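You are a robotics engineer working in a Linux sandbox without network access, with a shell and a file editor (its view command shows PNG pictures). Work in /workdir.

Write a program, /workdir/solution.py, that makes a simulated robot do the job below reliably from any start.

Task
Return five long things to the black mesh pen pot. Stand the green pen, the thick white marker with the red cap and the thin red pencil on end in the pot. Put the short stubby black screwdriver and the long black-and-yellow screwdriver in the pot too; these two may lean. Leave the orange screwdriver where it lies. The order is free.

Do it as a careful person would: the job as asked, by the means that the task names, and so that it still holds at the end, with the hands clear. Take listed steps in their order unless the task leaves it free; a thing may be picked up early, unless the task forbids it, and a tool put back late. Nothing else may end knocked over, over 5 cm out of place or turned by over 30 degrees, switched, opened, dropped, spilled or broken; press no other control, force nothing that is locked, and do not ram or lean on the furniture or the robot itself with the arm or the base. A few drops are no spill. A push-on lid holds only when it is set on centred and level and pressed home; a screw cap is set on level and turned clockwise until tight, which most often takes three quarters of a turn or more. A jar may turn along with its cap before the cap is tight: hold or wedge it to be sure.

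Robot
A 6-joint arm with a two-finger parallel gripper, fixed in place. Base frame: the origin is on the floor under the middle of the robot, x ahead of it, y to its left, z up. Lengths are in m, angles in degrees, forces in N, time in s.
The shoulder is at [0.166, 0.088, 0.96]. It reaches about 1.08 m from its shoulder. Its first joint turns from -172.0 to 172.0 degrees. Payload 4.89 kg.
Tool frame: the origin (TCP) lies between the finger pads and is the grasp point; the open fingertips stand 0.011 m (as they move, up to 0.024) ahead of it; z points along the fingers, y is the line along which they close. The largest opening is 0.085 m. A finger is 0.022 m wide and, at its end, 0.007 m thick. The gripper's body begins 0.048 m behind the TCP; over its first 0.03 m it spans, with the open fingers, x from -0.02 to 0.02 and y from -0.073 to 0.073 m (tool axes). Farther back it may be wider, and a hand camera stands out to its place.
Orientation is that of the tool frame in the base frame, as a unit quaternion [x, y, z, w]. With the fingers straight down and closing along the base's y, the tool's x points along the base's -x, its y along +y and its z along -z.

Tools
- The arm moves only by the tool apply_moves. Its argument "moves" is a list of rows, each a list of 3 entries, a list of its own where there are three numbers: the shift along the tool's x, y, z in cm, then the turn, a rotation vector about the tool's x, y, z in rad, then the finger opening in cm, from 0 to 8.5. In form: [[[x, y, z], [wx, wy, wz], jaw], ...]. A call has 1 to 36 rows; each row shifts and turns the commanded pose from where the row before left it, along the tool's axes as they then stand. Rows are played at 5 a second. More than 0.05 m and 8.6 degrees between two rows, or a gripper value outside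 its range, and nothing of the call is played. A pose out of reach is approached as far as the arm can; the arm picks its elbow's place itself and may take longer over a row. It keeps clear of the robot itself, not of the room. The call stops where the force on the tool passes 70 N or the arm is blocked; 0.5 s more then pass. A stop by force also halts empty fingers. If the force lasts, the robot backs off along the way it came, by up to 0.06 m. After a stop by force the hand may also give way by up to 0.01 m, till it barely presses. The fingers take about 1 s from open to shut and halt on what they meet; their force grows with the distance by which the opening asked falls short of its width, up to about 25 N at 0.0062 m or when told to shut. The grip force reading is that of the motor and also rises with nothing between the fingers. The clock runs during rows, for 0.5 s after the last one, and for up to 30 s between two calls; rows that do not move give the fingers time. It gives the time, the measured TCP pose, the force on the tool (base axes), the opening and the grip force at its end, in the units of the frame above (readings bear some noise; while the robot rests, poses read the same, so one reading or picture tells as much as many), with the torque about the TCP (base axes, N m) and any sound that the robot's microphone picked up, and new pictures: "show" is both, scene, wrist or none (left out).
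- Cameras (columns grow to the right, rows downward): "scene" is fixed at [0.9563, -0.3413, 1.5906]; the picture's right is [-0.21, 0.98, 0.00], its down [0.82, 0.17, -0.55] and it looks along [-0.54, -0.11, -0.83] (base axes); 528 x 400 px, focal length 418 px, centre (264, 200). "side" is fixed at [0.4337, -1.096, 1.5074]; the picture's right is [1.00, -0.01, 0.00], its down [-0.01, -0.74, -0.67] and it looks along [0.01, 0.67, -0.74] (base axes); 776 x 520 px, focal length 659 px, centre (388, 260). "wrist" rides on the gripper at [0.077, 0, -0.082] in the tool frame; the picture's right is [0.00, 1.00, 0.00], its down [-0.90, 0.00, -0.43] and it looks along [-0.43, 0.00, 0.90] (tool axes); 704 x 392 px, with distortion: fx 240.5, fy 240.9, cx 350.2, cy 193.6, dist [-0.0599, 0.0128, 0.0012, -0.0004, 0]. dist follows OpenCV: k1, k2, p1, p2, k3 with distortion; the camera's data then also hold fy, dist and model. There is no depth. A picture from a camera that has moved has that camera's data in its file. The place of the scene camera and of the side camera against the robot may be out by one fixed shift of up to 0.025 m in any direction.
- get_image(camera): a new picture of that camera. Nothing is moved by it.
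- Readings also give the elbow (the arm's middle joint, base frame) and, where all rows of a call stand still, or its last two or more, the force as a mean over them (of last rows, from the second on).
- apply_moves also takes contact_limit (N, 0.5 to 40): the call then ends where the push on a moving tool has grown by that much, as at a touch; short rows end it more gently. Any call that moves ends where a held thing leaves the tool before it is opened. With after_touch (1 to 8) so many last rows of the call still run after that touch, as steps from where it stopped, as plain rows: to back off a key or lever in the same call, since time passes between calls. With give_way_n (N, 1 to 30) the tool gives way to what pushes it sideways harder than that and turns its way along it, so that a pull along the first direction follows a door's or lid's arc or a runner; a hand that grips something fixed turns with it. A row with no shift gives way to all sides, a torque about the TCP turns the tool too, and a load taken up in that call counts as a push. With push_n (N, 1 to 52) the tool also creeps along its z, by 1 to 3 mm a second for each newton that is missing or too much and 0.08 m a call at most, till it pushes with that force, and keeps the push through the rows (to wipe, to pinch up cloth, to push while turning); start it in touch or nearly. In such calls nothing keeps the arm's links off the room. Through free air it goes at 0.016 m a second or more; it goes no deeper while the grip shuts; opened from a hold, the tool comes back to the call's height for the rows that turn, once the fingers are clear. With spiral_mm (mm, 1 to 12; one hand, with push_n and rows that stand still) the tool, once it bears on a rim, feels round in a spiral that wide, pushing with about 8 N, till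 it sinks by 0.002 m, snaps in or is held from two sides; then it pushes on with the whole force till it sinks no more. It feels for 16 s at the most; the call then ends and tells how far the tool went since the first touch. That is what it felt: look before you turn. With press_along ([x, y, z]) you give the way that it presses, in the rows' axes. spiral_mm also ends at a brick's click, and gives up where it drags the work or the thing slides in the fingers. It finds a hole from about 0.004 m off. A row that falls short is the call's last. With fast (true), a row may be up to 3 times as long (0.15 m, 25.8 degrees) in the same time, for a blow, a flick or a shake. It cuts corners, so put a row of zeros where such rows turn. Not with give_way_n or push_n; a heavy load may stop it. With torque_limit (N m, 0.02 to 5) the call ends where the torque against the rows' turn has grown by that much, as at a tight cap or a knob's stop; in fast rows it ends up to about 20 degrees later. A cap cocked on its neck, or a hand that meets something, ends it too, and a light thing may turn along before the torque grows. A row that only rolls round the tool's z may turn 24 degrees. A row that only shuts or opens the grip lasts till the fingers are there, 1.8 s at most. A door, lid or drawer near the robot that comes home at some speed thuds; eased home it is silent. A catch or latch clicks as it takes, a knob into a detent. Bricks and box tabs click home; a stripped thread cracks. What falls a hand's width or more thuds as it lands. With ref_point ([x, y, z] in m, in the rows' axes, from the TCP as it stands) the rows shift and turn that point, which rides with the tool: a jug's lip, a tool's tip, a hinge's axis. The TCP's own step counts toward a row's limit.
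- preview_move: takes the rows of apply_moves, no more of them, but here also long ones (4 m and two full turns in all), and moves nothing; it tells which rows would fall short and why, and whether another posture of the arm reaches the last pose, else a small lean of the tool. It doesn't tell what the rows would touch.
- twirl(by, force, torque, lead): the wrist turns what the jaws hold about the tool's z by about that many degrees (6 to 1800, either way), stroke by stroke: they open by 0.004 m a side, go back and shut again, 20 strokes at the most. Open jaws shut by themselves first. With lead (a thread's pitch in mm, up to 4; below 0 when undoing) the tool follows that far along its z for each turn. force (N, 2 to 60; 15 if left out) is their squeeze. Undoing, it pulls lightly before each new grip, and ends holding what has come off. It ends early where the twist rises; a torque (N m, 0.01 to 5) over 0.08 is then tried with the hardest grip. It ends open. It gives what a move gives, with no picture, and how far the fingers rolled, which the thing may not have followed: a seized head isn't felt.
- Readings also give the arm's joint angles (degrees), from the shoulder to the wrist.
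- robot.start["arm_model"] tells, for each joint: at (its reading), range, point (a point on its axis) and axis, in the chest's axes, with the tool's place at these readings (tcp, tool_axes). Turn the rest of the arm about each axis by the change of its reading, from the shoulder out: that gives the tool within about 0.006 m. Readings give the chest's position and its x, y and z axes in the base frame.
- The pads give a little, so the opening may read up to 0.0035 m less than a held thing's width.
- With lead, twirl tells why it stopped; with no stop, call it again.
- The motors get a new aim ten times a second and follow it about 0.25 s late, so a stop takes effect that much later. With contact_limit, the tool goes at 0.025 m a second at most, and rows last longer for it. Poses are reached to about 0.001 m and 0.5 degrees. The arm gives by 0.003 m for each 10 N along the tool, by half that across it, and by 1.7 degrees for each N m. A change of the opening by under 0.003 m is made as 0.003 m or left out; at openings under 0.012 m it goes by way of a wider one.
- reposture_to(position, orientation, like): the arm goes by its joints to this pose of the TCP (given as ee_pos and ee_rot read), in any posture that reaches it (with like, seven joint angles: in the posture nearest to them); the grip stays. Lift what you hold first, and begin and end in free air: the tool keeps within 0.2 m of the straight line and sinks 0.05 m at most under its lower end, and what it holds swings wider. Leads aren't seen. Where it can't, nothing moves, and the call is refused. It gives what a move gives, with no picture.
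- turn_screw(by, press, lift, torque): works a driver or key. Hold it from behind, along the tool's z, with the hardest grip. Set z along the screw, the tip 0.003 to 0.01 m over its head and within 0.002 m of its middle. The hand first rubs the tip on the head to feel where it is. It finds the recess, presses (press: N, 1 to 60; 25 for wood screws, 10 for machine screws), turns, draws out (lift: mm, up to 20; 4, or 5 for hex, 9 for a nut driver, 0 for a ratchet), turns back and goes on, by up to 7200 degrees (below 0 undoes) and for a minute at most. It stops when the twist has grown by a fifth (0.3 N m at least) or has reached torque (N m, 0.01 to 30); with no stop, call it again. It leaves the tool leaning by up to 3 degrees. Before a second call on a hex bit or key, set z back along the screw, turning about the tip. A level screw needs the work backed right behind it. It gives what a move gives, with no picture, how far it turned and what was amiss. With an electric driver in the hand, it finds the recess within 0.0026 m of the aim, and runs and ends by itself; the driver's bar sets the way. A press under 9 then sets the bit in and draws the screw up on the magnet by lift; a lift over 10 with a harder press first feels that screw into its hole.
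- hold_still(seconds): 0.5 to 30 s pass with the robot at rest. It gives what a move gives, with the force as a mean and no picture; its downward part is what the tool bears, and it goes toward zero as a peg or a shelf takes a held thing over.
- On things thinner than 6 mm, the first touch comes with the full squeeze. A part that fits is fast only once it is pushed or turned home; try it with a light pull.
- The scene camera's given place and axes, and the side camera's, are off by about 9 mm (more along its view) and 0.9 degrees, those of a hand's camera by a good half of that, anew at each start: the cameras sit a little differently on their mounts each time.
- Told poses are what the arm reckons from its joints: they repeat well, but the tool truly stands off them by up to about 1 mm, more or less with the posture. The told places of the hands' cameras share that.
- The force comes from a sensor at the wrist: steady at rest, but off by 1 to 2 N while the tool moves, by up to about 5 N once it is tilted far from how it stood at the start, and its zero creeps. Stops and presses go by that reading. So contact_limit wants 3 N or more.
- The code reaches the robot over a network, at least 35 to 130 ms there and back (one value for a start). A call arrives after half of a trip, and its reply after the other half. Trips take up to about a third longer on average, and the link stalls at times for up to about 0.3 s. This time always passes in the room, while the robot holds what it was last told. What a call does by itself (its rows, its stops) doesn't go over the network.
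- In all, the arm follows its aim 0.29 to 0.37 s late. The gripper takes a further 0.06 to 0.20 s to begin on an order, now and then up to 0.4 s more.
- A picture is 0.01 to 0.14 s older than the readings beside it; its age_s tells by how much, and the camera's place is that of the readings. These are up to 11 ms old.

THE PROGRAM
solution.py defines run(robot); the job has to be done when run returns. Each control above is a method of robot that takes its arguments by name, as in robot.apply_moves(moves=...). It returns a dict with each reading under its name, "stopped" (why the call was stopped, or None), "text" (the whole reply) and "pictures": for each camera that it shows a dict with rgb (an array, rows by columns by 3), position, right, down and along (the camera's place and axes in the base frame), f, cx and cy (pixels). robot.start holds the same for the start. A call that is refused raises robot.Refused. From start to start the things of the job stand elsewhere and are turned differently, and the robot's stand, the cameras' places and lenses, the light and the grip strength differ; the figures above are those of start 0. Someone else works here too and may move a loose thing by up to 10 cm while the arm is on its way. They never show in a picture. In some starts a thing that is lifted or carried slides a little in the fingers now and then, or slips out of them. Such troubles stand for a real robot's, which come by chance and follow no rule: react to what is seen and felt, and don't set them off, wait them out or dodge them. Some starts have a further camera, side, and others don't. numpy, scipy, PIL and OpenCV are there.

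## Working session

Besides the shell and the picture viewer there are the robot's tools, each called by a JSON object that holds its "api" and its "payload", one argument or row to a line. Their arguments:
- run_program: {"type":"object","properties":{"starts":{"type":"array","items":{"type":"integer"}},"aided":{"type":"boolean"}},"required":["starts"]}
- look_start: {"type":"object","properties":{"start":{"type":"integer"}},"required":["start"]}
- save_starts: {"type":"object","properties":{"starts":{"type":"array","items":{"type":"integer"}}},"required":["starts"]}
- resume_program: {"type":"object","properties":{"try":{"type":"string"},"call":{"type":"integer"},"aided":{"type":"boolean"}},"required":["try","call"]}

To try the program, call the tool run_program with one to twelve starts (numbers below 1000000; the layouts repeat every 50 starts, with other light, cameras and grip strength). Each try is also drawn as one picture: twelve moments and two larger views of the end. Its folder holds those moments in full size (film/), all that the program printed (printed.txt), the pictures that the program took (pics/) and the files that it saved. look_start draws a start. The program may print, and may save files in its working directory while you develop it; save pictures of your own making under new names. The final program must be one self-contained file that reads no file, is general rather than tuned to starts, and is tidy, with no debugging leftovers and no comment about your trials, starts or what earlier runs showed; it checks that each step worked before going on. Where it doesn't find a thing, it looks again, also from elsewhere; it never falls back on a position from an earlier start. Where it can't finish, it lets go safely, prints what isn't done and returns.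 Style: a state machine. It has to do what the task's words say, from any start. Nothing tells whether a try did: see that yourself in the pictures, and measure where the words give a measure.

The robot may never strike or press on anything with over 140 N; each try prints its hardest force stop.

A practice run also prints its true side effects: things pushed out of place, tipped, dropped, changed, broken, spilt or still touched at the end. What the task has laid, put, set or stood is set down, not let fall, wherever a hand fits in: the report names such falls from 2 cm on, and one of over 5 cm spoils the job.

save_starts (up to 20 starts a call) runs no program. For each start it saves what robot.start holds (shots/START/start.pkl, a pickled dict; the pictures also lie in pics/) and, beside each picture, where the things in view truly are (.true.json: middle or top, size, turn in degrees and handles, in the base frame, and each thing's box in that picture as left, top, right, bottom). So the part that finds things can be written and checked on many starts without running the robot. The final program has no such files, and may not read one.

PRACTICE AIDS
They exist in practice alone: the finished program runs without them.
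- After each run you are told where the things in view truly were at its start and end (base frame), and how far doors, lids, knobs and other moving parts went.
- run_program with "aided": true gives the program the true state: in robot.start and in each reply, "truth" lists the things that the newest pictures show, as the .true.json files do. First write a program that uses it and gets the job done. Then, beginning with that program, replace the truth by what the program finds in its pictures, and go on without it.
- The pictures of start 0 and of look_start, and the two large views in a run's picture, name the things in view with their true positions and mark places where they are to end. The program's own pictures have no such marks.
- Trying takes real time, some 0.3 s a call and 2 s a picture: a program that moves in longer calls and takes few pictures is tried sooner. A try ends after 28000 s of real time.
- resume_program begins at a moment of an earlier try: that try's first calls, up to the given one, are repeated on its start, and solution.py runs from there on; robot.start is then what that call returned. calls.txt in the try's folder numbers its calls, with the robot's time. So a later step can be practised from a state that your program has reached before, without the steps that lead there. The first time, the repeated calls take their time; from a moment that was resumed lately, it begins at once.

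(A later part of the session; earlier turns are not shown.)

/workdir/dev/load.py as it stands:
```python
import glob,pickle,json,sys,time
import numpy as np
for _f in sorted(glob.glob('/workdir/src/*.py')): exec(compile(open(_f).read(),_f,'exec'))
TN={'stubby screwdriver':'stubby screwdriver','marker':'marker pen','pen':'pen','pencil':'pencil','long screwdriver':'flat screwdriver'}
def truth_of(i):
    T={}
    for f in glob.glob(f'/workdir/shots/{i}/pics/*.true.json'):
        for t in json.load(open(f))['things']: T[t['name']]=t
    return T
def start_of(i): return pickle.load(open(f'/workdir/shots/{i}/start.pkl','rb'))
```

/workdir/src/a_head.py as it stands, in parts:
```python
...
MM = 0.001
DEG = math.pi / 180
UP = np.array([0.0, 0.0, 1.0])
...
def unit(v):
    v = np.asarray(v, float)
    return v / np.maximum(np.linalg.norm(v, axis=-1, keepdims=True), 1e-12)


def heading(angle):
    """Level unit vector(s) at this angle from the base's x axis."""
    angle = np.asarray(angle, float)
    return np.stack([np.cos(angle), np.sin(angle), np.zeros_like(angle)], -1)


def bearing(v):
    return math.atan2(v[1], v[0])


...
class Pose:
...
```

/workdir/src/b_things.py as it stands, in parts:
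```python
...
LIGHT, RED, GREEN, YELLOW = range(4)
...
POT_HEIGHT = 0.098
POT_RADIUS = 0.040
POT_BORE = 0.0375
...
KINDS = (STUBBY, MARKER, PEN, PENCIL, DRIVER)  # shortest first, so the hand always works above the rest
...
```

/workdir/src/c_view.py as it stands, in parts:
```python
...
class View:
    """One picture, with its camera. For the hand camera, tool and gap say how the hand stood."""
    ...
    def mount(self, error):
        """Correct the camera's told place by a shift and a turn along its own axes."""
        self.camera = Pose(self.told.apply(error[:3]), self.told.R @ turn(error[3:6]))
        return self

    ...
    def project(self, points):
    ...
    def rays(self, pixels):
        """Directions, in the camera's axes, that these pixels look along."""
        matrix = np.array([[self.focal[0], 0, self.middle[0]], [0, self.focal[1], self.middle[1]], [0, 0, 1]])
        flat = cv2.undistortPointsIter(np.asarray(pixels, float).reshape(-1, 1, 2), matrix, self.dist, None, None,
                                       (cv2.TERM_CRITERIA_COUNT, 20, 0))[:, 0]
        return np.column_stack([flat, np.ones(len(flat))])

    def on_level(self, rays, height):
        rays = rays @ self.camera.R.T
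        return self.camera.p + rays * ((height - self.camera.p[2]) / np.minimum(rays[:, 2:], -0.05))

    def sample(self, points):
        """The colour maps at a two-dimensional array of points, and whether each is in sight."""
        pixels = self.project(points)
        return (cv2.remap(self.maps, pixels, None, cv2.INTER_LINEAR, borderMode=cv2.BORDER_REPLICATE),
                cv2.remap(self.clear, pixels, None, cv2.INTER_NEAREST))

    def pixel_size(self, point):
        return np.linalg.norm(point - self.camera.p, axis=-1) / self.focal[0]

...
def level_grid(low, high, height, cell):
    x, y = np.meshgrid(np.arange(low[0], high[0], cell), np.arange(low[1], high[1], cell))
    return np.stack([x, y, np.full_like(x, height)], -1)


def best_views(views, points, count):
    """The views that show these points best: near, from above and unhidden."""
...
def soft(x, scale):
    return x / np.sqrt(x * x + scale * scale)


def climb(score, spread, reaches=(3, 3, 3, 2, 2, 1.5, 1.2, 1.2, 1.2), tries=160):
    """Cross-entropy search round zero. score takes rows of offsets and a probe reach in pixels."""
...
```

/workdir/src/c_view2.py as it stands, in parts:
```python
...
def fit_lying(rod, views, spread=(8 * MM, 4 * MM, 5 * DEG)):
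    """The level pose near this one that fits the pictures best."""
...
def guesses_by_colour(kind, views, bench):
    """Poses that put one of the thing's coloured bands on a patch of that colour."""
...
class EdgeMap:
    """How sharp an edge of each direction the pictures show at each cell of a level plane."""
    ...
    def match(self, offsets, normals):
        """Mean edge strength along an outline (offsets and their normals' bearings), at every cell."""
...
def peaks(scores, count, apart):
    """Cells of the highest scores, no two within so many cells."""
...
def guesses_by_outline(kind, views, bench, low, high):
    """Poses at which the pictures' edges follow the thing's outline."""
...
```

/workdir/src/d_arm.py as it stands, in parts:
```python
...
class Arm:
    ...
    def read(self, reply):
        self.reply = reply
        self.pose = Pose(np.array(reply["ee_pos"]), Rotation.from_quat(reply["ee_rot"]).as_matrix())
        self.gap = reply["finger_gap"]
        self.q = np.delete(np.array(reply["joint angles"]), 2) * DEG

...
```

{"api": "run_program", "payload": {
  "starts": [0,1,2,3,4,5,6,7,8,9],
  "aided": true
}}

```text
start 0: the program ran to its end; ended at 34 s after 9 calls; force stops 0; side effects: none; picture: runs/006_start0/film.png
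truly, at the start (base frame, m): pen middle [0.711, -0.509, 0.755], turned 96.0 degrees; pen pot middle [0.484, -0.654, 0.799], turned 58.0 degrees; marker pen middle [0.728, -0.41, 0.759], turned 4.0 degrees; pencil middle [0.613, -0.593, 0.754], turned 117.0 degrees; stubby screwdriver middle [0.417, -0.391, 0.766], turned 125.0 degrees; flat screwdriver middle [0.335, -0.665, 0.765], turned -100.0 degrees
truly, at the end (base frame, m): pen middle [0.711, -0.509, 0.755], turned 96.0 degrees; pen pot middle [0.484, -0.654, 0.799], turned 58.0 degrees; marker pen middle [0.728, -0.41, 0.759], turned 4.0 degrees; pencil middle [0.613, -0.593, 0.754], turned 117.0 degrees; stubby screwdriver middle [0.417, -0.391, 0.766], turned 125.0 degrees; flat screwdriver middle [0.335, -0.665, 0.765], turned -100.0 degrees; memory card middle [0.698, -0.728, 0.751], turned -140.0 degrees; memory card middle [0.704, -0.778, 0.751], turned 162.0 degrees; blue backup stick middle [0.637, -0.825, 0.754], turned -70.0 degrees; spare drive middle [0.7, -0.838, 0.751], turned -156.0 degrees; orange rescue stick middle [0.627, -0.872, 0.754], turned -105.0 degrees; right arrow key middle [0.94, -0.793, 0.762], slid to -0.0 (shut 0.0, open 0.002); down arrow key middle [0.956, -0.782, 0.762], slid to -0.0 (shut 0.0, open 0.002); desk mat middle [0.965, -0.759, 0.751], turned 177.0 degrees; up arrow key middle [0.961, -0.791, 0.763], slid to -0.0 (shut 0.0, open 0.002); left arrow key middle [0.972, -0.773, 0.762], slid to -0.0 (shut 0.0, open 0.002)
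truly, parts that move: left arrow key slides from 0 (shut) to 2 (open) mm: -0 at the start, -0 to -0 on the way, -0 at the end; Alt Gr key slides from 0 (shut) to 2 (open) mm: -0 at the start, -0 to -0 on the way, -0 at the end; right Ctrl key slides from 0 (shut) to 2 (open) mm: -0 at the start, -0 to -0 on the way, -0 at the end; down arrow key slides from 0 (shut) to 2 (open) mm: -0 at the start, -0 to -0 on the way, -0 at the end; right arrow key slides from 0 (shut) to 2 (open) mm: -0 at the start, -0 to -0 on the way, -0 at the end; space bar slides from 0 (shut) to 2 (open) mm: -0 at the start, -0 to -0 on the way, -0 at the end; Comma key slides from 0 (shut) to 2 (open) mm: -0 at the start, -0 to -0 on the way, -0 at the end; full stop key slides from 0 (shut) to 2 (open) mm: -0 at the start, -0 to -0 on the way, -0 at the end
centre [ 0.66635991 -0.54101883  0.75      ]
ring None [] [0.0003 0.0027]
ring None [] [0.0007 0.0049]
ring None [] [0.0008 0.0018]
ring None [] [0.0005 0.0034]
ring None [] [0.0008 0.004 ]
ring None [] [0.0003 0.0057]
mid None [] [0.0006 0.0074]
mid None [] [0.0005 0.007 ]
mid None [] [0.0008 0.0061]

start 1: the program ran to its end; ended at 34 s after 9 calls; force stops 0; side effects: none; picture: runs/006_start1/film.png
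truly, at the start (base frame, m): pen middle [0.59, -0.389, 0.755], turned -111.0 degrees; pen pot middle [0.295, -0.73, 0.799], turned -68.0 degrees; marker pen middle [0.714, -0.385, 0.759], turned 81.0 degrees; pencil middle [0.454, -0.322, 0.754], turned 2.0 degrees; stubby screwdriver middle [0.313, -0.421, 0.766], turned -103.0 degrees; flat screwdriver middle [0.3, -0.574, 0.765], turned 163.0 degrees; memory card middle [0.598, -0.678, 0.751], turned -140.0 degrees
truly, at the end (base frame, m): pen middle [0.59, -0.389, 0.755], turned -111.0 degrees; pen pot middle [0.295, -0.73, 0.799], turned -68.0 degrees; marker pen middle [0.714, -0.385, 0.759], turned 81.0 degrees; pencil middle [0.454, -0.322, 0.754], turned 2.0 degrees; stubby screwdriver middle [0.313, -0.421, 0.766], turned -103.0 degrees; flat screwdriver middle [0.3, -0.574, 0.765], turned 163.0 degrees; memory card middle [0.598, -0.678, 0.751], turned -140.0 degrees; memory card middle [0.604, -0.728, 0.751], turned 162.0 degrees; blue backup stick middle [0.537, -0.775, 0.754], turned -70.0 degrees; spare drive middle [0.6, -0.788, 0.751], turned -156.0 degrees
truly, parts that move: left arrow key slides from 0 (shut) to 2 (open) mm: -0 at the start, -0 to -0 on the way, -0 at the end; Alt Gr key slides from 0 (shut) to 2 (open) mm: -0 at the start, -0 to -0 on the way, -0 at the end; right Ctrl key slides from 0 (shut) to 2 (open) mm: -0 at the start, -0 to -0 on the way, -0 at the end; down arrow key slides from 0 (shut) to 2 (open) mm: -0 at the start, -0 to -0 on the way, -0 at the end; space bar slides from 0 (shut) to 2 (open) mm: -0 at the start, -0 to -0 on the way, -0 at the end; right arrow key slides from 0 (shut) to 2 (open) mm: -0 at the start, -0 to -0 on the way, -0 at the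 end; up arrow key slides from 0 (shut) to 2 (open) mm: -0 at the start, -0 to -0 on the way, -0 at the end; parts scale tare button slides from 0 (shut) to 2 (open) mm: -0 at the start, -0 to -0 on the way, -0 at the end
centre [ 0.50453534 -0.38868548  0.75      ]
ring None [] [0.0004 0.0062]
ring None [] [0.0001 0.0068]
ring None [] [0.0006 0.0034]
ring None [] [0.0007 0.0045]
ring None [] [0.001  0.0042]
ring None [] [0.0004 0.0053]
mid None [] [0.0008 0.0048]
mid None [] [0.0003 0.0035]
mid None [] [0.0004 0.0082]

start 2: the program ran to its end; ended at 38 s after 9 calls; force stops 0; side effects: none; picture: runs/006_start2/film.png
truly, at the start (base frame, m): pen middle [0.315, 0.669, 0.755], turned 26.0 degrees; pen pot middle [0.617, 0.39, 0.799], turned 22.0 degrees; marker pen middle [0.38, 0.585, 0.759], turned -170.0 degrees; pencil middle [0.605, 0.607, 0.754], turned -140.0 degrees; stubby screwdriver middle [0.388, 0.277, 0.766], turned 80.0 degrees; flat screwdriver middle [0.535, 0.35, 0.765], turned -90.0 degrees; parts scale tare button middle [0.584, 0.135, 0.769], slid to -0.0 (shut 0.0, open 0.002); nut middle [0.598, 0.002, 0.768], turned -90.0 degrees; nut middle [0.594, -0.042, 0.768], turned -40.0 degrees; steel parts dish middle [0.61, -0.02, 0.771], turned -90.0 degrees; nut middle [0.63, -0.024, 0.768], turned -65.0 degrees; parts scale middle [0.67, 0.19, 0.759], turned -90.0 degrees; sponge middle [0.75, -0.035, 0.766]
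truly, at the end (base frame, m): pen middle [0.315, 0.669, 0.755], turned 26.0 degrees; pen pot middle [0.617, 0.39, 0.799], turned 22.0 degrees; marker pen middle [0.38, 0.585, 0.759], turned -170.0 degrees; pencil middle [0.605, 0.607, 0.754], turned -140.0 degrees; stubby screwdriver middle [0.388, 0.277, 0.766], turned 80.0 degrees; flat screwdriver middle [0.535, 0.35, 0.765], turned -90.0 degrees; memory card middle [0.628, 0.698, 0.751], turned -50.0 degrees; memory card middle [0.678, 0.704, 0.751], turned -108.0 degrees; blue backup stick middle [0.725, 0.637, 0.754], turned 20.0 degrees; orange rescue stick middle [0.772, 0.627, 0.754], turned -15.0 degrees; spare drive middle [0.738, 0.7, 0.751], turned -66.0 degrees; white data plug at the switch middle [0.876, 0.565, 0.765], turned -90.0 degrees
truly, parts that move: parts scale tare button slides from 0 (shut) to 2 (open) mm: -0 at the start, -0 to -0 on the way, -0 at the end; left arrow key slides from 0 (shut) to 2 (open) mm: -0 at the start, -0 to -0 on the way, -0 at the end; down arrow key slides from 0 (shut) to 2 (open) mm: -0 at the start, -0 to -0 on the way, -0 at the end; right arrow key slides from 0 (shut) to 2 (open) mm: -0 at the start, -0 to -0 on the way, -0 at the end; right Ctrl key slides from 0 (shut) to 2 (open) mm: -0 at the start, -0 to -0 on the way, -0 at the end; Alt Gr key slides from 0 (shut) to 2 (open) mm: -0 at the start, -0 to -0 on the way, -0 at the end; up arrow key slides from 0 (shut) to 2 (open) mm: -0 at the start, -0 to -0 on the way, -0 at the end; Slash key slides from 0 (shut) to 2 (open) mm: -0 at the start, -0 to -0 on the way, -0 at the end
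centre [0.47115865 0.5983572  0.75      ]
ring None [] [0.0002 0.0042]
ring None [] [0.0005 0.0056]
ring None [] [0.0013 0.0047]
ring None [] [0.0006 0.0033]
ring None [] [0.0014 0.0092]
ring None [] [0.0001 0.0085]
mid None [] [0.0009 0.0084]
mid None [] [0.0004 0.0084]
mid None [] [0.0003 0.0064]

start 3: the program ran to its end; ended at 35 s after 9 calls; force stops 0; side effects: none; picture: runs/006_start3/film.png
truly, at the start (base frame, m): pen middle [0.343, 0.724, 0.755], turned -77.0 degrees; pen pot middle [0.617, 0.522, 0.799], turned 160.0 degrees; marker pen middle [0.423, 0.429, 0.759], turned 18.0 degrees; pencil middle [0.382, 0.557, 0.754], turned -111.0 degrees; stubby screwdriver middle [0.647, 0.387, 0.766], turned -38.0 degrees; flat screwdriver middle [0.535, 0.35, 0.765], turned -90.0 degrees
truly, at the end (base frame, m): pen middle [0.343, 0.724, 0.755], turned -77.0 degrees; pen pot middle [0.617, 0.522, 0.799], turned 160.0 degrees; marker pen middle [0.423, 0.429, 0.759], turned 18.0 degrees; pencil middle [0.382, 0.557, 0.754], turned -111.0 degrees; stubby screwdriver middle [0.647, 0.387, 0.766], turned -38.0 degrees; flat screwdriver middle [0.535, 0.35, 0.765], turned -90.0 degrees; memory card middle [0.628, 0.698, 0.751], turned -50.0 degrees; blue backup stick middle [0.725, 0.637, 0.754], turned 20.0 degrees; memory card middle [0.678, 0.704, 0.751], turned -108.0 degrees; orange rescue stick middle [0.772, 0.627, 0.754], turned -15.0 degrees; parts scale tare button middle [0.584, 0.135, 0.769], slid to -0.0 (shut 0.0, open 0.002); parts scale middle [0.67, 0.19, 0.759], turned -90.0 degrees; spare drive middle [0.738, 0.7, 0.751], turned -66.0 degrees
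truly, parts that move: right arrow key slides from 0 (shut) to 2 (open) mm: -0 at the start, -0 to -0 on the way, -0 at the end; down arrow key slides from 0 (shut) to 2 (open) mm: -0 at the start, -0 to -0 on the way, -0 at the end; left arrow key slides from 0 (shut) to 2 (open) mm: -0 at the start, -0 to -0 on the way, -0 at the end; up arrow key slides from 0 (shut) to 2 (open) mm: -0 at the start, -0 to -0 on the way, -0 at the end; right Ctrl key slides from 0 (shut) to 2 (open) mm: -0 at the start, -0 to -0 on the way, -0 at the end; parts scale tare button slides from 0 (shut) to 2 (open) mm: -0 at the start, -0 to -0 on the way, -0 at the end
centre [0.40357187 0.51317204 0.75      ]
ring None [] [0.0004 0.0032]
ring None [] [0.0013 0.0042]
ring None [] [0.0016 0.0035]
ring None [] [0.0012 0.0064]
ring None [] [0.0013 0.005 ]
ring None [] [0.0002 0.0061]
mid None [] [0.0013 0.0031]
mid None [] [0.0009 0.0047]
mid None [] [0.0005 0.0041]

start 4: the program ran to its end; ended at 38 s after 9 calls; force stops 0; side effects: none; picture: runs/006_start4/film.png
truly, at the start (base frame, m): pen middle [0.719, -0.309, 0.755], turned 180.0 degrees; pen pot middle [0.373, -0.706, 0.799], turned 39.0 degrees; marker pen middle [0.686, -0.418, 0.759], turned 139.0 degrees; pencil middle [0.485, -0.342, 0.754], turned -25.0 degrees; stubby screwdriver middle [0.566, -0.453, 0.766], turned 104.0 degrees; flat screwdriver middle [0.3, -0.585, 0.765], turned -180.0 degrees; parts scale tare button middle [0.085, -0.634, 0.769], slid to -0.0 (shut 0.0, open 0.002); nut middle [-0.048, -0.648, 0.768], turned -180.0 degrees; parts scale middle [0.14, -0.72, 0.759], turned 180.0 degrees; nut middle [-0.092, -0.644, 0.768], turned -130.0 degrees; steel parts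 dish middle [-0.07, -0.66, 0.771], turned 180.0 degrees; nut middle [-0.074, -0.68, 0.768], turned -155.0 degrees
truly, at the end (base frame, m): pen middle [0.719, -0.309, 0.755], turned 180.0 degrees; pen pot middle [0.373, -0.706, 0.799], turned 39.0 degrees; marker pen middle [0.686, -0.418, 0.759], turned 139.0 degrees; pencil middle [0.485, -0.342, 0.754], turned -25.0 degrees; stubby screwdriver middle [0.566, -0.453, 0.766], turned 104.0 degrees; flat screwdriver middle [0.3, -0.585, 0.765], turned -180.0 degrees; memory card middle [0.648, -0.678, 0.751], turned -140.0 degrees; memory card middle [0.654, -0.728, 0.751], turned 162.0 degrees; blue backup stick middle [0.587, -0.775, 0.754], turned -70.0 degrees
truly, parts that move: parts scale tare button slides from 0 (shut) to 2 (open) mm: -0 at the start, -0 to -0 on the way, -0 at the end; space bar slides from 0 (shut) to 2 (open) mm: -0 at the start, -0 to -0 on the way, -0 at the end; Alt key slides from 0 (shut) to 2 (open) mm: -0 at the start, -0 to -0 on the way, -0 at the end; Menu key slides from 0 (shut) to 2 (open) mm: -0 at the start, -0 to -0 on the way, -0 at the end; Alt Gr key slides from 0 (shut) to 2 (open) mm: -0 at the start, -0 to -0 on the way, -0 at the end; FN key slides from 0 (shut) to 2 (open) mm: -0 at the start, -0 to -0 on the way, -0 at the end; right Ctrl key slides from 0 (shut) to 2 (open) mm: -0 at the start, -0 to -0 on the way, -0 at the end; left arrow key slides from 0 (shut) to 2 (open) mm: -0 at the start, -0 to -0 on the way, -0 at the end
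centre [ 0.59799776 -0.36168999  0.75      ]
ring None [] [0.0008 0.0021]
ring None [] [0.0004 0.003 ]
ring None [] [0.0005 0.0057]
ring None [] [0.0007 0.003 ]
ring None [] [0.0011 0.0049]
ring None [] [0.0012 0.0062]
mid None [] [0.0011 0.0078]
mid None [] [0.0013 0.0041]
mid None [] [0.0013 0.0061]

start 5: the program ran to its end; ended at 37 s after 9 calls; force stops 0; side effects: none; picture: runs/006_start5/film.png
truly, at the start (base frame, m): pen middle [0.835, -0.351, 0.755], turned 117.0 degrees; pen pot middle [0.343, -0.72, 0.799], turned -158.0 degrees; marker pen middle [0.713, -0.471, 0.759], turned 175.0 degrees; pencil middle [0.57, -0.355, 0.754], turned -51.0 degrees; stubby screwdriver middle [0.544, -0.61, 0.766], turned 101.0 degrees; flat screwdriver middle [0.348, -0.576, 0.765], turned -1.0 degrees
truly, at the end (base frame, m): pen middle [0.835, -0.351, 0.755], turned 117.0 degrees; pen pot middle [0.343, -0.72, 0.799], turned -158.0 degrees; marker pen middle [0.713, -0.471, 0.759], turned 175.0 degrees; pencil middle [0.57, -0.355, 0.754], turned -51.0 degrees; stubby screwdriver middle [0.544, -0.61, 0.766], turned 101.0 degrees; flat screwdriver middle [0.348, -0.576, 0.765], turned -1.0 degrees; memory card middle [0.648, -0.678, 0.751], turned -140.0 degrees; memory card middle [0.654, -0.728, 0.751], turned 162.0 degrees; blue backup stick middle [0.587, -0.775, 0.754], turned -70.0 degrees; spare drive middle [0.65, -0.788, 0.751], turned -156.0 degrees; orange rescue stick middle [0.577, -0.822, 0.754], turned -105.0 degrees; brass spacer middle [0.665, -0.832, 0.753], turned -20.0 degrees
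truly, parts that move: Alt key slides from 0 (shut) to 2 (open) mm: -0 at the start, -0 to -0 on the way, -0 at the end; Menu key slides from 0 (shut) to 2 (open) mm: -0 at the start, -0 to -0 on the way, -0 at the end; FN key slides from 0 (shut) to 2 (open) mm: -0 at the start, -0 to -0 on the way, -0 at the end; space bar slides from 0 (shut) to 2 (open) mm: -0 at the start, -0 to -0 on the way, -0 at the end; left Ctrl key slides from 0 (shut) to 2 (open) mm: -0 at the start, -0 to -0 on the way, -0 at the end; X key slides from 0 (shut) to 2 (open) mm: -0 at the start, -0 to -0 on the way, -0 at the end; C key slides from 0 (shut) to 2 (open) mm: -0 at the start, -0 to -0 on the way, -0 at the end; Alt Gr key slides from 0 (shut) to 2 (open) mm: -0 at the start, -0 to -0 on the way, -0 at the end
centre [ 0.65087167 -0.40189006  0.75      ]
ring None [] [0.0003 0.0031]
ring None [] [0.0004 0.0014]
ring None [] [0.0008 0.0023]
ring None [] [0.0018 0.0039]
ring None [] [0.0006 0.003 ]
ring None [] [0.0009 0.0049]
mid None [] [0.002  0.0085]
mid None [] [0.0008 0.0022]
mid None [] [0.0007 0.0045]

start 6: the program ran to its end; ended at 37 s after 9 calls; force stops 0; side effects: none; picture: runs/006_start6/film.png
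truly, at the start (base frame, m): pen middle [0.604, -0.37, 0.755], turned 27.0 degrees; pen pot middle [0.397, -0.765, 0.799], turned 161.0 degrees; marker pen middle [0.871, -0.468, 0.759], turned 130.0 degrees; pencil middle [0.385, -0.497, 0.754], turned -152.0 degrees; stubby screwdriver middle [0.231, -0.448, 0.766], turned 112.0 degrees; flat screwdriver middle [0.35, -0.585, 0.765], turned -180.0 degrees; parts scale tare button middle [0.135, -0.634, 0.769], slid to -0.0 (shut 0.0, open 0.002); nut middle [0.002, -0.648, 0.768], turned -180.0 degrees; parts scale middle [0.19, -0.72, 0.759], turned 180.0 degrees; steel parts dish middle [-0.02, -0.66, 0.771], turned 180.0 degrees; nut middle [-0.042, -0.644, 0.768], turned -130.0 degrees; nut middle [-0.024, -0.68, 0.768], turned -155.0 degrees
truly, at the end (base frame, m): pen middle [0.604, -0.37, 0.755], turned 27.0 degrees; pen pot middle [0.397, -0.765, 0.799], turned 161.0 degrees; marker pen middle [0.871, -0.468, 0.759], turned 130.0 degrees; pencil middle [0.385, -0.497, 0.754], turned -152.0 degrees; stubby screwdriver middle [0.231, -0.448, 0.766], turned 112.0 degrees; flat screwdriver middle [0.35, -0.585, 0.765], turned -180.0 degrees; memory card middle [0.698, -0.678, 0.751], turned -140.0 degrees; blue backup stick middle [0.637, -0.775, 0.754], turned -70.0 degrees; parts scale tare button middle [0.135, -0.634, 0.769], slid to -0.0 (shut 0.0, open 0.002); parts scale middle [0.19, -0.72, 0.759], turned 180.0 degrees; memory card middle [0.704, -0.728, 0.751], turned 162.0 degrees; orange rescue stick middle [0.627, -0.822, 0.754], turned -105.0 degrees; spare drive middle [0.7, -0.788, 0.751], turned -156.0 degrees
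truly, parts that move: parts scale tare button slides from 0 (shut) to 2 (open) mm: -0 at the start, -0 to -0 on the way, -0 at the end; right arrow key slides from 0 (shut) to 2 (open) mm: -0 at the start, -0 to -0 on the way, -0 at the end; down arrow key slides from 0 (shut) to 2 (open) mm: -0 at the start, -0 to -0 on the way, -0 at the end; left arrow key slides from 0 (shut) to 2 (open) mm: -0 at the start, -0 to -0 on the way, -0 at the end
centre [ 0.49241614 -0.47934433  0.75      ]
ring None [] [0.0009 0.0041]
ring None [] [0.0015 0.0033]
ring None [] [0.001 0.002]
ring None [] [0.0007 0.0036]
ring None [] [0.0008 0.0037]
ring None [] [0.0011 0.0068]
mid None [] [0.0009 0.0057]
mid None [] [0.0008 0.0067]
mid None [] [0.0003 0.0027]

start 7: the program ran to its end; ended at 38 s after 9 calls; force stops 0; side effects: none; picture: runs/006_start7/film.png
truly, at the start (base frame, m): pen middle [0.569, -0.431, 0.755], turned -93.0 degrees; pen pot middle [0.39, -0.812, 0.799], turned -67.0 degrees; marker pen middle [0.432, -0.431, 0.759], turned -15.0 degrees; pencil middle [0.364, -0.529, 0.754], turned 159.0 degrees; stubby screwdriver middle [0.177, -0.568, 0.766], turned -23.0 degrees; flat screwdriver middle [0.278, -0.708, 0.765], turned 82.0 degrees; nut middle [-0.124, -0.73, 0.768], turned -155.0 degrees; nut middle [-0.142, -0.694, 0.768], turned -130.0 degrees; steel parts dish middle [-0.12, -0.71, 0.771], turned 180.0 degrees; nut middle [-0.098, -0.698, 0.768], turned 180.0 degrees; sponge middle [-0.135, -0.85, 0.766]; mug middle [-0.22, -0.95, 0.797], turned 150.0 degrees; lid middle [-0.22, -1.09, 0.96], turned 180.0 degrees; parts scale tare button middle [0.035, -0.684, 0.769], slid to -0.0 (shut 0.0, open 0.002); parts scale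 middle [0.09, -0.77, 0.759], turned 180.0 degrees; water bottle middle [-0.22, -1.09, 0.856], turned 180.0 degrees
truly, at the end (base frame, m): pen middle [0.569, -0.431, 0.755], turned -93.0 degrees; pen pot middle [0.39, -0.812, 0.799], turned -67.0 degrees; marker pen middle [0.432, -0.431, 0.759], turned -15.0 degrees; pencil middle [0.364, -0.529, 0.754], turned 159.0 degrees; stubby screwdriver middle [0.177, -0.568, 0.766], turned -23.0 degrees; flat screwdriver middle [0.278, -0.708, 0.765], turned 82.0 degrees; memory card middle [0.598, -0.728, 0.751], turned -140.0 degrees; parts scale tare button middle [0.035, -0.684, 0.769], slid to -0.0 (shut 0.0, open 0.002); parts scale middle [0.09, -0.77, 0.759], turned 180.0 degrees; blue backup stick middle [0.537, -0.825, 0.754], turned -70.0 degrees; memory card middle [0.604, -0.778, 0.751], turned 162.0 degrees
truly, parts that move: parts scale tare button slides from 0 (shut) to 2 (open) mm: -0 at the start, -0 to -0 on the way, -0 at the end; right arrow key slides from 0 (shut) to 2 (open) mm: -0 at the start, -0 to -0 on the way, -0 at the end; down arrow key slides from 0 (shut) to 2 (open) mm: -0 at the start, -0 to -0 on the way, -0 at the end
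centre [ 0.39190128 -0.45654665  0.75      ]
ring None [] [0.0007 0.0039]
ring None [] [0.0009 0.0069]
ring None [] [0.0014 0.0054]
ring None [] [0.0005 0.0031]
ring None [] [0.0016 0.0069]
ring None [] [0.0005 0.0067]
mid None [] [0.0022 0.0055]
mid None [] [0.0006 0.0062]
mid None [] [0.0006 0.0079]

start 8: the program ran to its end; ended at 38 s after 9 calls; force stops 0; side effects: none; picture: runs/006_start8/film.png
truly, at the start (base frame, m): pen middle [0.697, -0.464, 0.755], turned 164.0 degrees; pen pot middle [0.383, -0.779, 0.799], turned 113.0 degrees; marker pen middle [0.492, -0.497, 0.759], turned -32.0 degrees; pencil middle [0.586, -0.38, 0.754], turned -80.0 degrees; stubby screwdriver middle [0.132, -0.48, 0.766], turned 145.0 degrees; flat screwdriver middle [0.329, -0.606, 0.765], turned -109.0 degrees; parts scale tare button middle [0.035, -0.634, 0.769], slid to -0.0 (shut 0.0, open 0.002)
truly, at the end (base frame, m): pen middle [0.697, -0.464, 0.755], turned 164.0 degrees; pen pot middle [0.383, -0.779, 0.799], turned 113.0 degrees; marker pen middle [0.492, -0.497, 0.759], turned -32.0 degrees; pencil middle [0.586, -0.38, 0.754], turned -80.0 degrees; stubby screwdriver middle [0.132, -0.48, 0.766], turned 145.0 degrees; flat screwdriver middle [0.329, -0.606, 0.765], turned -109.0 degrees; memory card middle [0.598, -0.678, 0.751], turned -140.0 degrees; memory card middle [0.604, -0.728, 0.751], turned 162.0 degrees; blue backup stick middle [0.537, -0.775, 0.754], turned -70.0 degrees; spare drive middle [0.6, -0.788, 0.751], turned -156.0 degrees; orange rescue stick middle [0.527, -0.822, 0.754], turned -105.0 degrees; brass spacer middle [0.615, -0.832, 0.753], turned -20.0 degrees; brass spacer middle [0.593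, -0.847, 0.753], turned -75.0 degrees; brass spacer middle [0.612, -0.862, 0.753], turned -160.0 degrees; brass spacer middle [0.578, -0.875, 0.753], turned -118.0 degrees
truly, parts that move: parts scale tare button slides from 0 (shut) to 2 (open) mm: -0 at the start, -0 to -0 on the way, -0 at the end; left arrow key slides from 0 (shut) to 2 (open) mm: -0 at the start, -0 to -0 on the way, -0 at the end; down arrow key slides from 0 (shut) to 2 (open) mm: -0 at the start, -0 to -0 on the way, -0 at the end; right Ctrl key slides from 0 (shut) to 2 (open) mm: -0 at the start, -0 to -0 on the way, -0 at the end; Alt Gr key slides from 0 (shut) to 2 (open) mm: -0 at the start, -0 to -0 on the way, -0 at the end; right arrow key slides from 0 (shut) to 2 (open) mm: -0 at the start, -0 to -0 on the way, -0 at the end; up arrow key slides from 0 (shut) to 2 (open) mm: -0 at the start, -0 to -0 on the way, -0 at the end; space bar slides from 0 (shut) to 2 (open) mm: -0 at the start, -0 to -0 on the way, -0 at the end
centre [ 0.53126653 -0.46142927  0.75      ]
ring None [] [0.0007 0.0019]
ring None [] [0.0007 0.0019]
ring None [] [0.0004 0.0062]
ring None [] [0.0009 0.008 ]
ring None [] [0.0004 0.005 ]
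ring None [] [0.0016 0.0063]
mid None [] [0.0012 0.006 ]
mid None [] [0.0013 0.0039]
mid None [] [0.0003 0.0061]

start 9: the program ran to its end; ended at 34 s after 9 calls; force stops 0; side effects: none; picture: runs/006_start9/film.png
truly, at the start (base frame, m): pen middle [0.388, 0.862, 0.755], turned 37.0 degrees; pen pot middle [0.661, 0.477, 0.799], turned -29.0 degrees; marker pen middle [0.412, 0.653, 0.759], turned -104.0 degrees; pencil middle [0.292, 0.461, 0.754], turned 1.0 degrees; stubby screwdriver middle [0.646, 0.606, 0.766], turned 162.0 degrees; flat screwdriver middle [0.605, 0.363, 0.765], turned -5.0 degrees
truly, at the end (base frame, m): pen middle [0.388, 0.862, 0.755], turned 37.0 degrees; pen pot middle [0.661, 0.477, 0.799], turned -29.0 degrees; marker pen middle [0.412, 0.653, 0.759], turned -104.0 degrees; pencil middle [0.292, 0.461, 0.754], turned 1.0 degrees; stubby screwdriver middle [0.646, 0.606, 0.766], turned 162.0 degrees; flat screwdriver middle [0.605, 0.363, 0.765], turned -5.0 degrees; memory card middle [0.628, 0.698, 0.751], turned -50.0 degrees; memory card middle [0.678, 0.704, 0.751], turned -108.0 degrees; blue backup stick middle [0.725, 0.637, 0.754], turned 20.0 degrees; orange rescue stick middle [0.772, 0.627, 0.754], turned -15.0 degrees; spare drive middle [0.738, 0.7, 0.751], turned -66.0 degrees; parts scale middle [0.67, 0.19, 0.759], turned -90.0 degrees; parts scale tare button middle [0.584, 0.135, 0.769], slid to -0.0 (shut 0.0, open 0.002)
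truly, parts that move: down arrow key slides from 0 (shut) to 2 (open) mm: -0 at the start, -0 to -0 on the way, -0 at the end; right arrow key slides from 0 (shut) to 2 (open) mm: -0 at the start, -0 to -0 on the way, -0 at the end; left arrow key slides from 0 (shut) to 2 (open) mm: -0 at the start, -0 to -0 on the way, -0 at the end; right Ctrl key slides from 0 (shut) to 2 (open) mm: -0 at the start, -0 to -0 on the way, -0 at the end; up arrow key slides from 0 (shut) to 2 (open) mm: -0 at the start, -0 to -0 on the way, -0 at the end; Alt Gr key slides from 0 (shut) to 2 (open) mm: -0 at the start, -0 to -0 on the way, -0 at the end; right Shift key slides from 0 (shut) to 2 (open) mm: -0 at the start, -0 to -0 on the way, -0 at the end; parts scale tare button slides from 0 (shut) to 2 (open) mm: -0 at the start, -0 to -0 on the way, -0 at the end
centre [0.3948335  0.53875584 0.75      ]
ring None [] [0.0004 0.0029]
ring None [] [0.0009 0.0068]
ring None [] [0.0009 0.0035]
ring None [] [0.0013 0.0018]
ring None [] [0.0014 0.005 ]
ring None [] [0.0006 0.0054]
mid None [] [0.0013 0.0018]
mid None [] [0.001  0.0039]
mid None [] [0.0006 0.0041]
```

```bash
cd /workdir; cat > src/c_view3.py <<'E'
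# ---------------------------------------------------------------- finding the pot

POT_RINGS = (POT_HEIGHT - 1.5 * MM, 4 * MM)
RING_RADIUS = 0.0388
RING_ANGLES = np.arange(0, 360, 7.5) * DEG


def pot_score(views, places, reach):
    """For many places at once: how plainly the pictures show the pot's two wire rings there."""
    out = np.tile(heading(RING_ANGLES), (2, 1))
    rings = RING_RADIUS * out + np.repeat(POT_RINGS, len(RING_ANGLES))[:, None] * UP
    weight = np.repeat([1.0, 0.5], len(RING_ANGLES))
    total = seen = 0
    for view in views:
        sight = unit(view.camera.p - places[0] - rings)
        across = unit(np.cross(np.cross(UP, out), sight))
        step = max(1.4 * reach * float(view.pixel_size(places[0] + POT_HEIGHT * UP)), 2.5 * MM)
        values, clear = view.sample(places[:, None] + np.vstack([rings - step * across, rings, rings + step * across]))
        before, on, after = np.split(values[..., LIGHT], 3, axis=1)
        clear = np.min(np.split(clear, 3, axis=1), axis=0)
        total, seen = total + clear * soft(on - (before + after) / 2, 0.25), seen + clear
    return (total / np.maximum(seen, 1)) @ weight / weight.sum()


def fit_pot(place, views, spread=5 * MM):
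    """The place near this one that fits the pictures best, and its score."""
    views = best_views(views, place + RING_RADIUS * heading(RING_ANGLES) + POT_HEIGHT * UP, 4)
    if not views:
        return place, 0.0
    best, score = climb(lambda offsets, reach: pot_score(views, place + offsets @ np.eye(2, 3), reach), (spread,) * 2)
    return place + np.append(best, 0), score


def pot_guesses(views, bench, low, high):
    """Places at which the pictures' edges follow the pot's rings."""
    maps = [EdgeMap(views, low, high, bench + height) for height in POT_RINGS]
    scores = sum(edges.match(radius * heading(RING_ANGLES), RING_ANGLES)
                 for edges in maps for radius in (POT_BORE - MM, POT_RADIUS + MM))
    return [maps[0].grid[cell] - POT_RINGS[0] * UP for cell in peaks(scores, 8, 6)]


# ---------------------------------------------------------------- calibration

def bench_matches(views, bench, search):
    """Pairs of rays, from two views each, that look at the same bit of the bench's mottled top."""
    cell, half = 1.25 * MM, 18
    spots = np.array([view.on_level(np.array([[0, -0.3, 1]]), bench)[0] for view in views])
    grid = level_grid(spots.min(axis=0) - 0.25, spots.max(axis=0) + 0.25, bench, cell)
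    margin = half + int(search / cell)
    plans = []
    for view in views:
        maps, clear = view.sample(grid)
        light = maps[..., LIGHT].copy()
        clear *= unit(view.camera.p - grid)[..., 2] > 0.62
        plans.append((soft(cv2.GaussianBlur(light, (0, 0), 1.3) - cv2.GaussianBlur(light, (0, 0), 7), 0.15),
                      cv2.erode(clear, np.ones((2 * half + 9,) * 2), borderValue=0)))
    matches = []
    for (i, (a, clear_a)), (j, (b, clear_b)) in itertools.combinations(enumerate(plans), 2):
        pairs = []
        for row, column in np.argwhere((clear_a * clear_b)[margin:-margin:half, margin:-margin:half]) * half + margin:
            fit = cv2.matchTemplate(b[row - margin:row + margin + 1, column - margin:column + margin + 1],
                                    a[row - half:row + half + 1, column - half:column + half + 1], cv2.TM_CCOEFF_NORMED)
            _, top, _, (x, y) = cv2.minMaxLoc(fit)
            if top < 0.65 or not (0 < x < fit.shape[1] - 1 and 0 < y < fit.shape[0] - 1):
                continue
            slope = np.array([fit[y, x + 1] - fit[y, x - 1], fit[y + 1, x] - fit[y - 1, x]]) / 2
            skew = (fit[y + 1, x + 1] + fit[y - 1, x - 1] - fit[y + 1, x - 1] - fit[y - 1, x + 1]) / 4
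            bend = np.array([[fit[y, x + 1] + fit[y, x - 1] - 2 * top, skew],
                             [skew, fit[y + 1, x] + fit[y - 1, x] - 2 * top]])
            if np.linalg.eigvalsh(bend)[1] < -0.015:
                shift = np.array([x, y]) - (margin - half) - np.linalg.solve(bend, slope)
                pairs.append([grid[row, column], grid[row, column] + np.append(shift * cell, 0)])
        if pairs:
            pairs = np.array(pairs)
            matches.append((i, j, views[i].rays(views[i].project(pairs[:, 0])),
                            views[j].rays(views[j].project(pairs[:, 1]))))
    return matches


def calibrate(views, bench):
    """The hand camera's mounting error and the bench's height that make the views agree.

    Returns them with the number of matches that they explain.
    """
    guess = np.append(np.zeros(6), bench)
    doubt = np.array([6 * MM] * 3 + [0.7 * DEG] * 3 + [0.03])

    def misfit(x, matches):
        for view in views:
            view.mount(x[:6])
        gaps = [views[i].on_level(a, x[6]) - views[j].on_level(b, x[6]) for i, j, a, b in matches]
        return np.concatenate([gap[:, :2].ravel() / MM for gap in gaps] + [(x - guess) / doubt])

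    x = guess
    for search, scales in ((0.025, (4, 1.5)), (0.006, (1, 0.5))):
        misfit(x, [])
        matches = bench_matches(views, x[6], search)
        for scale in scales:
            x = least_squares(misfit, x, args=(matches,), loss="cauchy", f_scale=scale, x_scale=doubt).x
    gaps = np.linalg.norm(misfit(x, matches)[:-7].reshape(-1, 2), axis=1)
    return x[:6], float(x[6]), int((gaps < 1.2).sum())


E
cat > dev/t_survey.py <<'E'
exec(open('/workdir/dev/load.py').read())
def load(f):
    D=pickle.load(open(f,'rb'))
    return D,[View(l['pic'],Pose(l['p'],l['R']),l['gap']) for l in D['log']]
if __name__=='__main__':
  for f in sorted(glob.glob(sys.argv[1])):
    D,views=load(f); i=int(f.split('start')[1].split('/')[0]); T=truth_of(i%50)
    t0=time.time(); m,bench,n=calibrate(views,0.75); t1=time.time()
    print(i,'mount',np.round(m[:3]*1000,1),np.round(m[3:]/DEG,2),'bench %.4f n %d %.1fs'%(bench,n,t1-t0))
    lo,hi=D['centre']-0.55,D['centre']+0.55
    g=[fit_pot(p,views) for p in pot_guesses(views,bench,lo,hi)]
    tp=np.array(T['pen pot']['centre'])
    print('   pot',' '.join('%.2f:%.1f'%(s,np.linalg.norm((p-tp)[:2])*1000) for p,s in g),'%.1fs'%(time.time()-t1))
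    for k in KINDS:
        t1=time.time()
        g=guesses_by_colour(k,views,bench) if k.bands else guesses_by_outline(k,views,bench,lo,hi)
        g=sorted(g,key=lambda r:-r.score)[:8 if k.bands else 14]
        g=[fit_lying(r,views) for r in g]; t=T[TN[k.name]]; u=heading(t['yaw']*DEG)
        g.sort(key=lambda r:-r.score); b=g[0]; e=(b.centre-t['centre'])*1000
        wrong=[r for r in g if np.linalg.norm(r.centre-t['centre'])>0.02]
        print('   %-18s %.2f along %.1f side %.1f yaw %.1f'%(k.name,b.score,e@u,e@np.cross(UP,u),(bearing(b.axis)/DEG-t['yaw']+180)%360-180),'wrong',[(round(r.score,2),r.centre[:2].round(2).tolist()) for r in wrong[:2]],'%.1fs'%(time.time()-t1))
E
python3 dev/t_survey.py 'runs/006_start[0-4]/log.pkl'
```

```text
0 mount [-0.1  1.3  0.6] [ 0.19 -0.23 -0.15] bench 0.7502 n 1065 2.5s
   pot 0.46:2.5 0.46:2.4 0.46:2.4 0.46:2.5 0.46:2.4 0.05:326.0 0.05:325.9 0.46:2.5 1.3s
   stubby screwdriver 0.87 along -174.9 side 218.4 yaw 137.0 wrong [(0.87, [0.34, -0.66]), (0.81, [0.34, -0.61])] 1.1s
   marker             0.81 along 1.0 side -0.9 yaw -0.3 wrong [(0.62, [0.69, -0.41]), (0.3, [0.39, -0.98])] 0.4s
   pen                0.66 along 0.2 side 0.8 yaw 0.1 wrong [(0.59, [0.72, -0.55]), (0.15, [0.49, -1.0])] 0.4s
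   pencil             0.84 along -1.2 side 0.1 yaw -0.3 wrong [(0.5, [0.28, -0.95]), (0.18, [0.37, -0.95])] 0.4s
   long screwdriver   0.67 along -4.0 side 2.3 yaw 1.5 wrong [(0.45, [0.35, -0.56]), (0.45, [0.35, -0.56])] 0.5s
1 mount [  1.6  -0.5 -10.7] [-0.1  -0.25  0.06] bench 0.7502 n 1358 2.8s
   pot 0.40:1.4 0.40:1.3 0.40:1.2 0.19:271.2 0.40:1.4 0.04:254.4 0.03:386.9 0.04:606.2 1.3s
   stubby screwdriver 0.77 along -0.5 side 0.9 yaw -1.0 wrong [(0.76, [0.31, -0.57]), (0.76, [0.31, -0.57])] 1.1s
   marker             0.82 along 1.8 side 2.2 yaw -0.6 wrong [(0.34, [0.28, -0.88]), (0.26, [0.4, -0.98])] 0.4s
   pen                0.66 along 0.8 side 0.3 yaw -0.8 wrong [(0.54, [0.61, -0.35])] 0.4s
   pencil             0.78 along -0.7 side 1.2 yaw 0.2 wrong [(0.46, [0.2, -0.9]), (0.21, [0.28, -0.97])] 0.4s
   long screwdriver   0.58 along -4.3 side -3.2 yaw -3.2 wrong [(0.45, [0.95, -0.84]), (0.42, [0.39, -0.59])] 0.5s
2 mount [ 1.1 -0.8  9.4] [-0.06  0.23 -0.27] bench 0.7505 n 1106 2.3s
   pot 0.44:2.0 0.44:1.9 0.09:326.2 0.44:2.0 0.07:1.2 0.44:2.0 0.44:2.0 0.15:368.1 1.1s
   stubby screwdriver 0.82 along -1.7 side -1.4 yaw 1.5 wrong [(0.8, [0.53, 0.36]), (0.8, [0.53, 0.36])] 1.0s
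   marker             0.84 along 0.2 side 1.6 yaw -0.0 wrong [(0.64, [0.42, 0.59]), (0.64, [0.42, 0.59])] 0.4s
   pen                0.66 along 1.2 side 0.5 yaw -1.1 wrong [(0.14, [0.94, 0.51])] 0.3s
   pencil             0.84 along 0.2 side 1.2 yaw 0.1 wrong [(0.2, [0.93, 0.38]), (0.2, [0.92, 0.38])] 0.5s
   long screwdriver   0.62 along -4.5 side -1.2 yaw -2.0 wrong [(0.41, [0.79, 1.03]), (0.41, [0.79, 1.07])] 0.5s
3 mount [ 4.3 -4.1  1.2] [-0.16 -0.21 -0.22] bench 0.7504 n 871 2.6s
   pot 0.54:2.1 0.33:3.3 0.54:2.1 0.54:2.1 0.55:2.1 0.54:2.1 0.11:251.2 0.07:132.7 1.3s
   stubby screwdriver 0.84 along 217.3 side 40.4 yaw 133.2 wrong [(0.84, [0.84, 0.29]), (0.81, [0.87, 0.28])] 1.1s
   marker             0.88 along 1.2 side 2.8 yaw 0.6 wrong [(0.64, [0.38, 0.42]), (0.3, [0.39, 0.58])] 0.5s
   pen                0.67 along 0.8 side 1.9 yaw -0.4 wrong [(0.44, [0.75, -0.03]), (0.15, [0.9, 0.5])] 0.4s
   pencil             0.83 along -0.7 side -0.5 yaw 0.5 wrong [(0.21, [0.87, 0.38])] 0.5s
   long screwdriver   0.58 along -6.5 side -2.2 yaw -2.3 wrong [(0.44, [0.8, 1.05]), (0.41, [0.7, 0.01])] 0.5s
4 mount [ 0.8  0.9 -1.8] [-0.07 -0.07  0.48] bench 0.7502 n 1142 2.6s
   pot 0.42:2.7 0.11:12.5 0.42:2.6 0.42:2.7 0.05:129.4 0.19:270.8 0.06:16.1 0.05:350.1 1.3s
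   stubby screwdriver 0.81 along -64.1 side 278.4 yaw 72.1 wrong [(0.81, [0.31, -0.58]), (0.78, [0.16, -0.61])] 1.2s
   marker             0.75 along 0.1 side 1.0 yaw -0.7 wrong [(0.36, [0.34, -0.92])] 0.4s
   pen                0.67 along 0.1 side 2.8 yaw -0.8 wrong [(0.52, [0.76, -0.31])] 0.4s
   pencil             0.85 along 1.6 side -0.6 yaw -0.4 wrong [(0.49, [0.45, -0.32]), (0.44, [0.43, -0.32])] 0.5s
   long screwdriver   0.65 along -7.5 side -2.6 yaw -3.0 wrong [(0.43, [0.99, -0.85]), (0.34, [0.41, -0.59])] 0.5s
```

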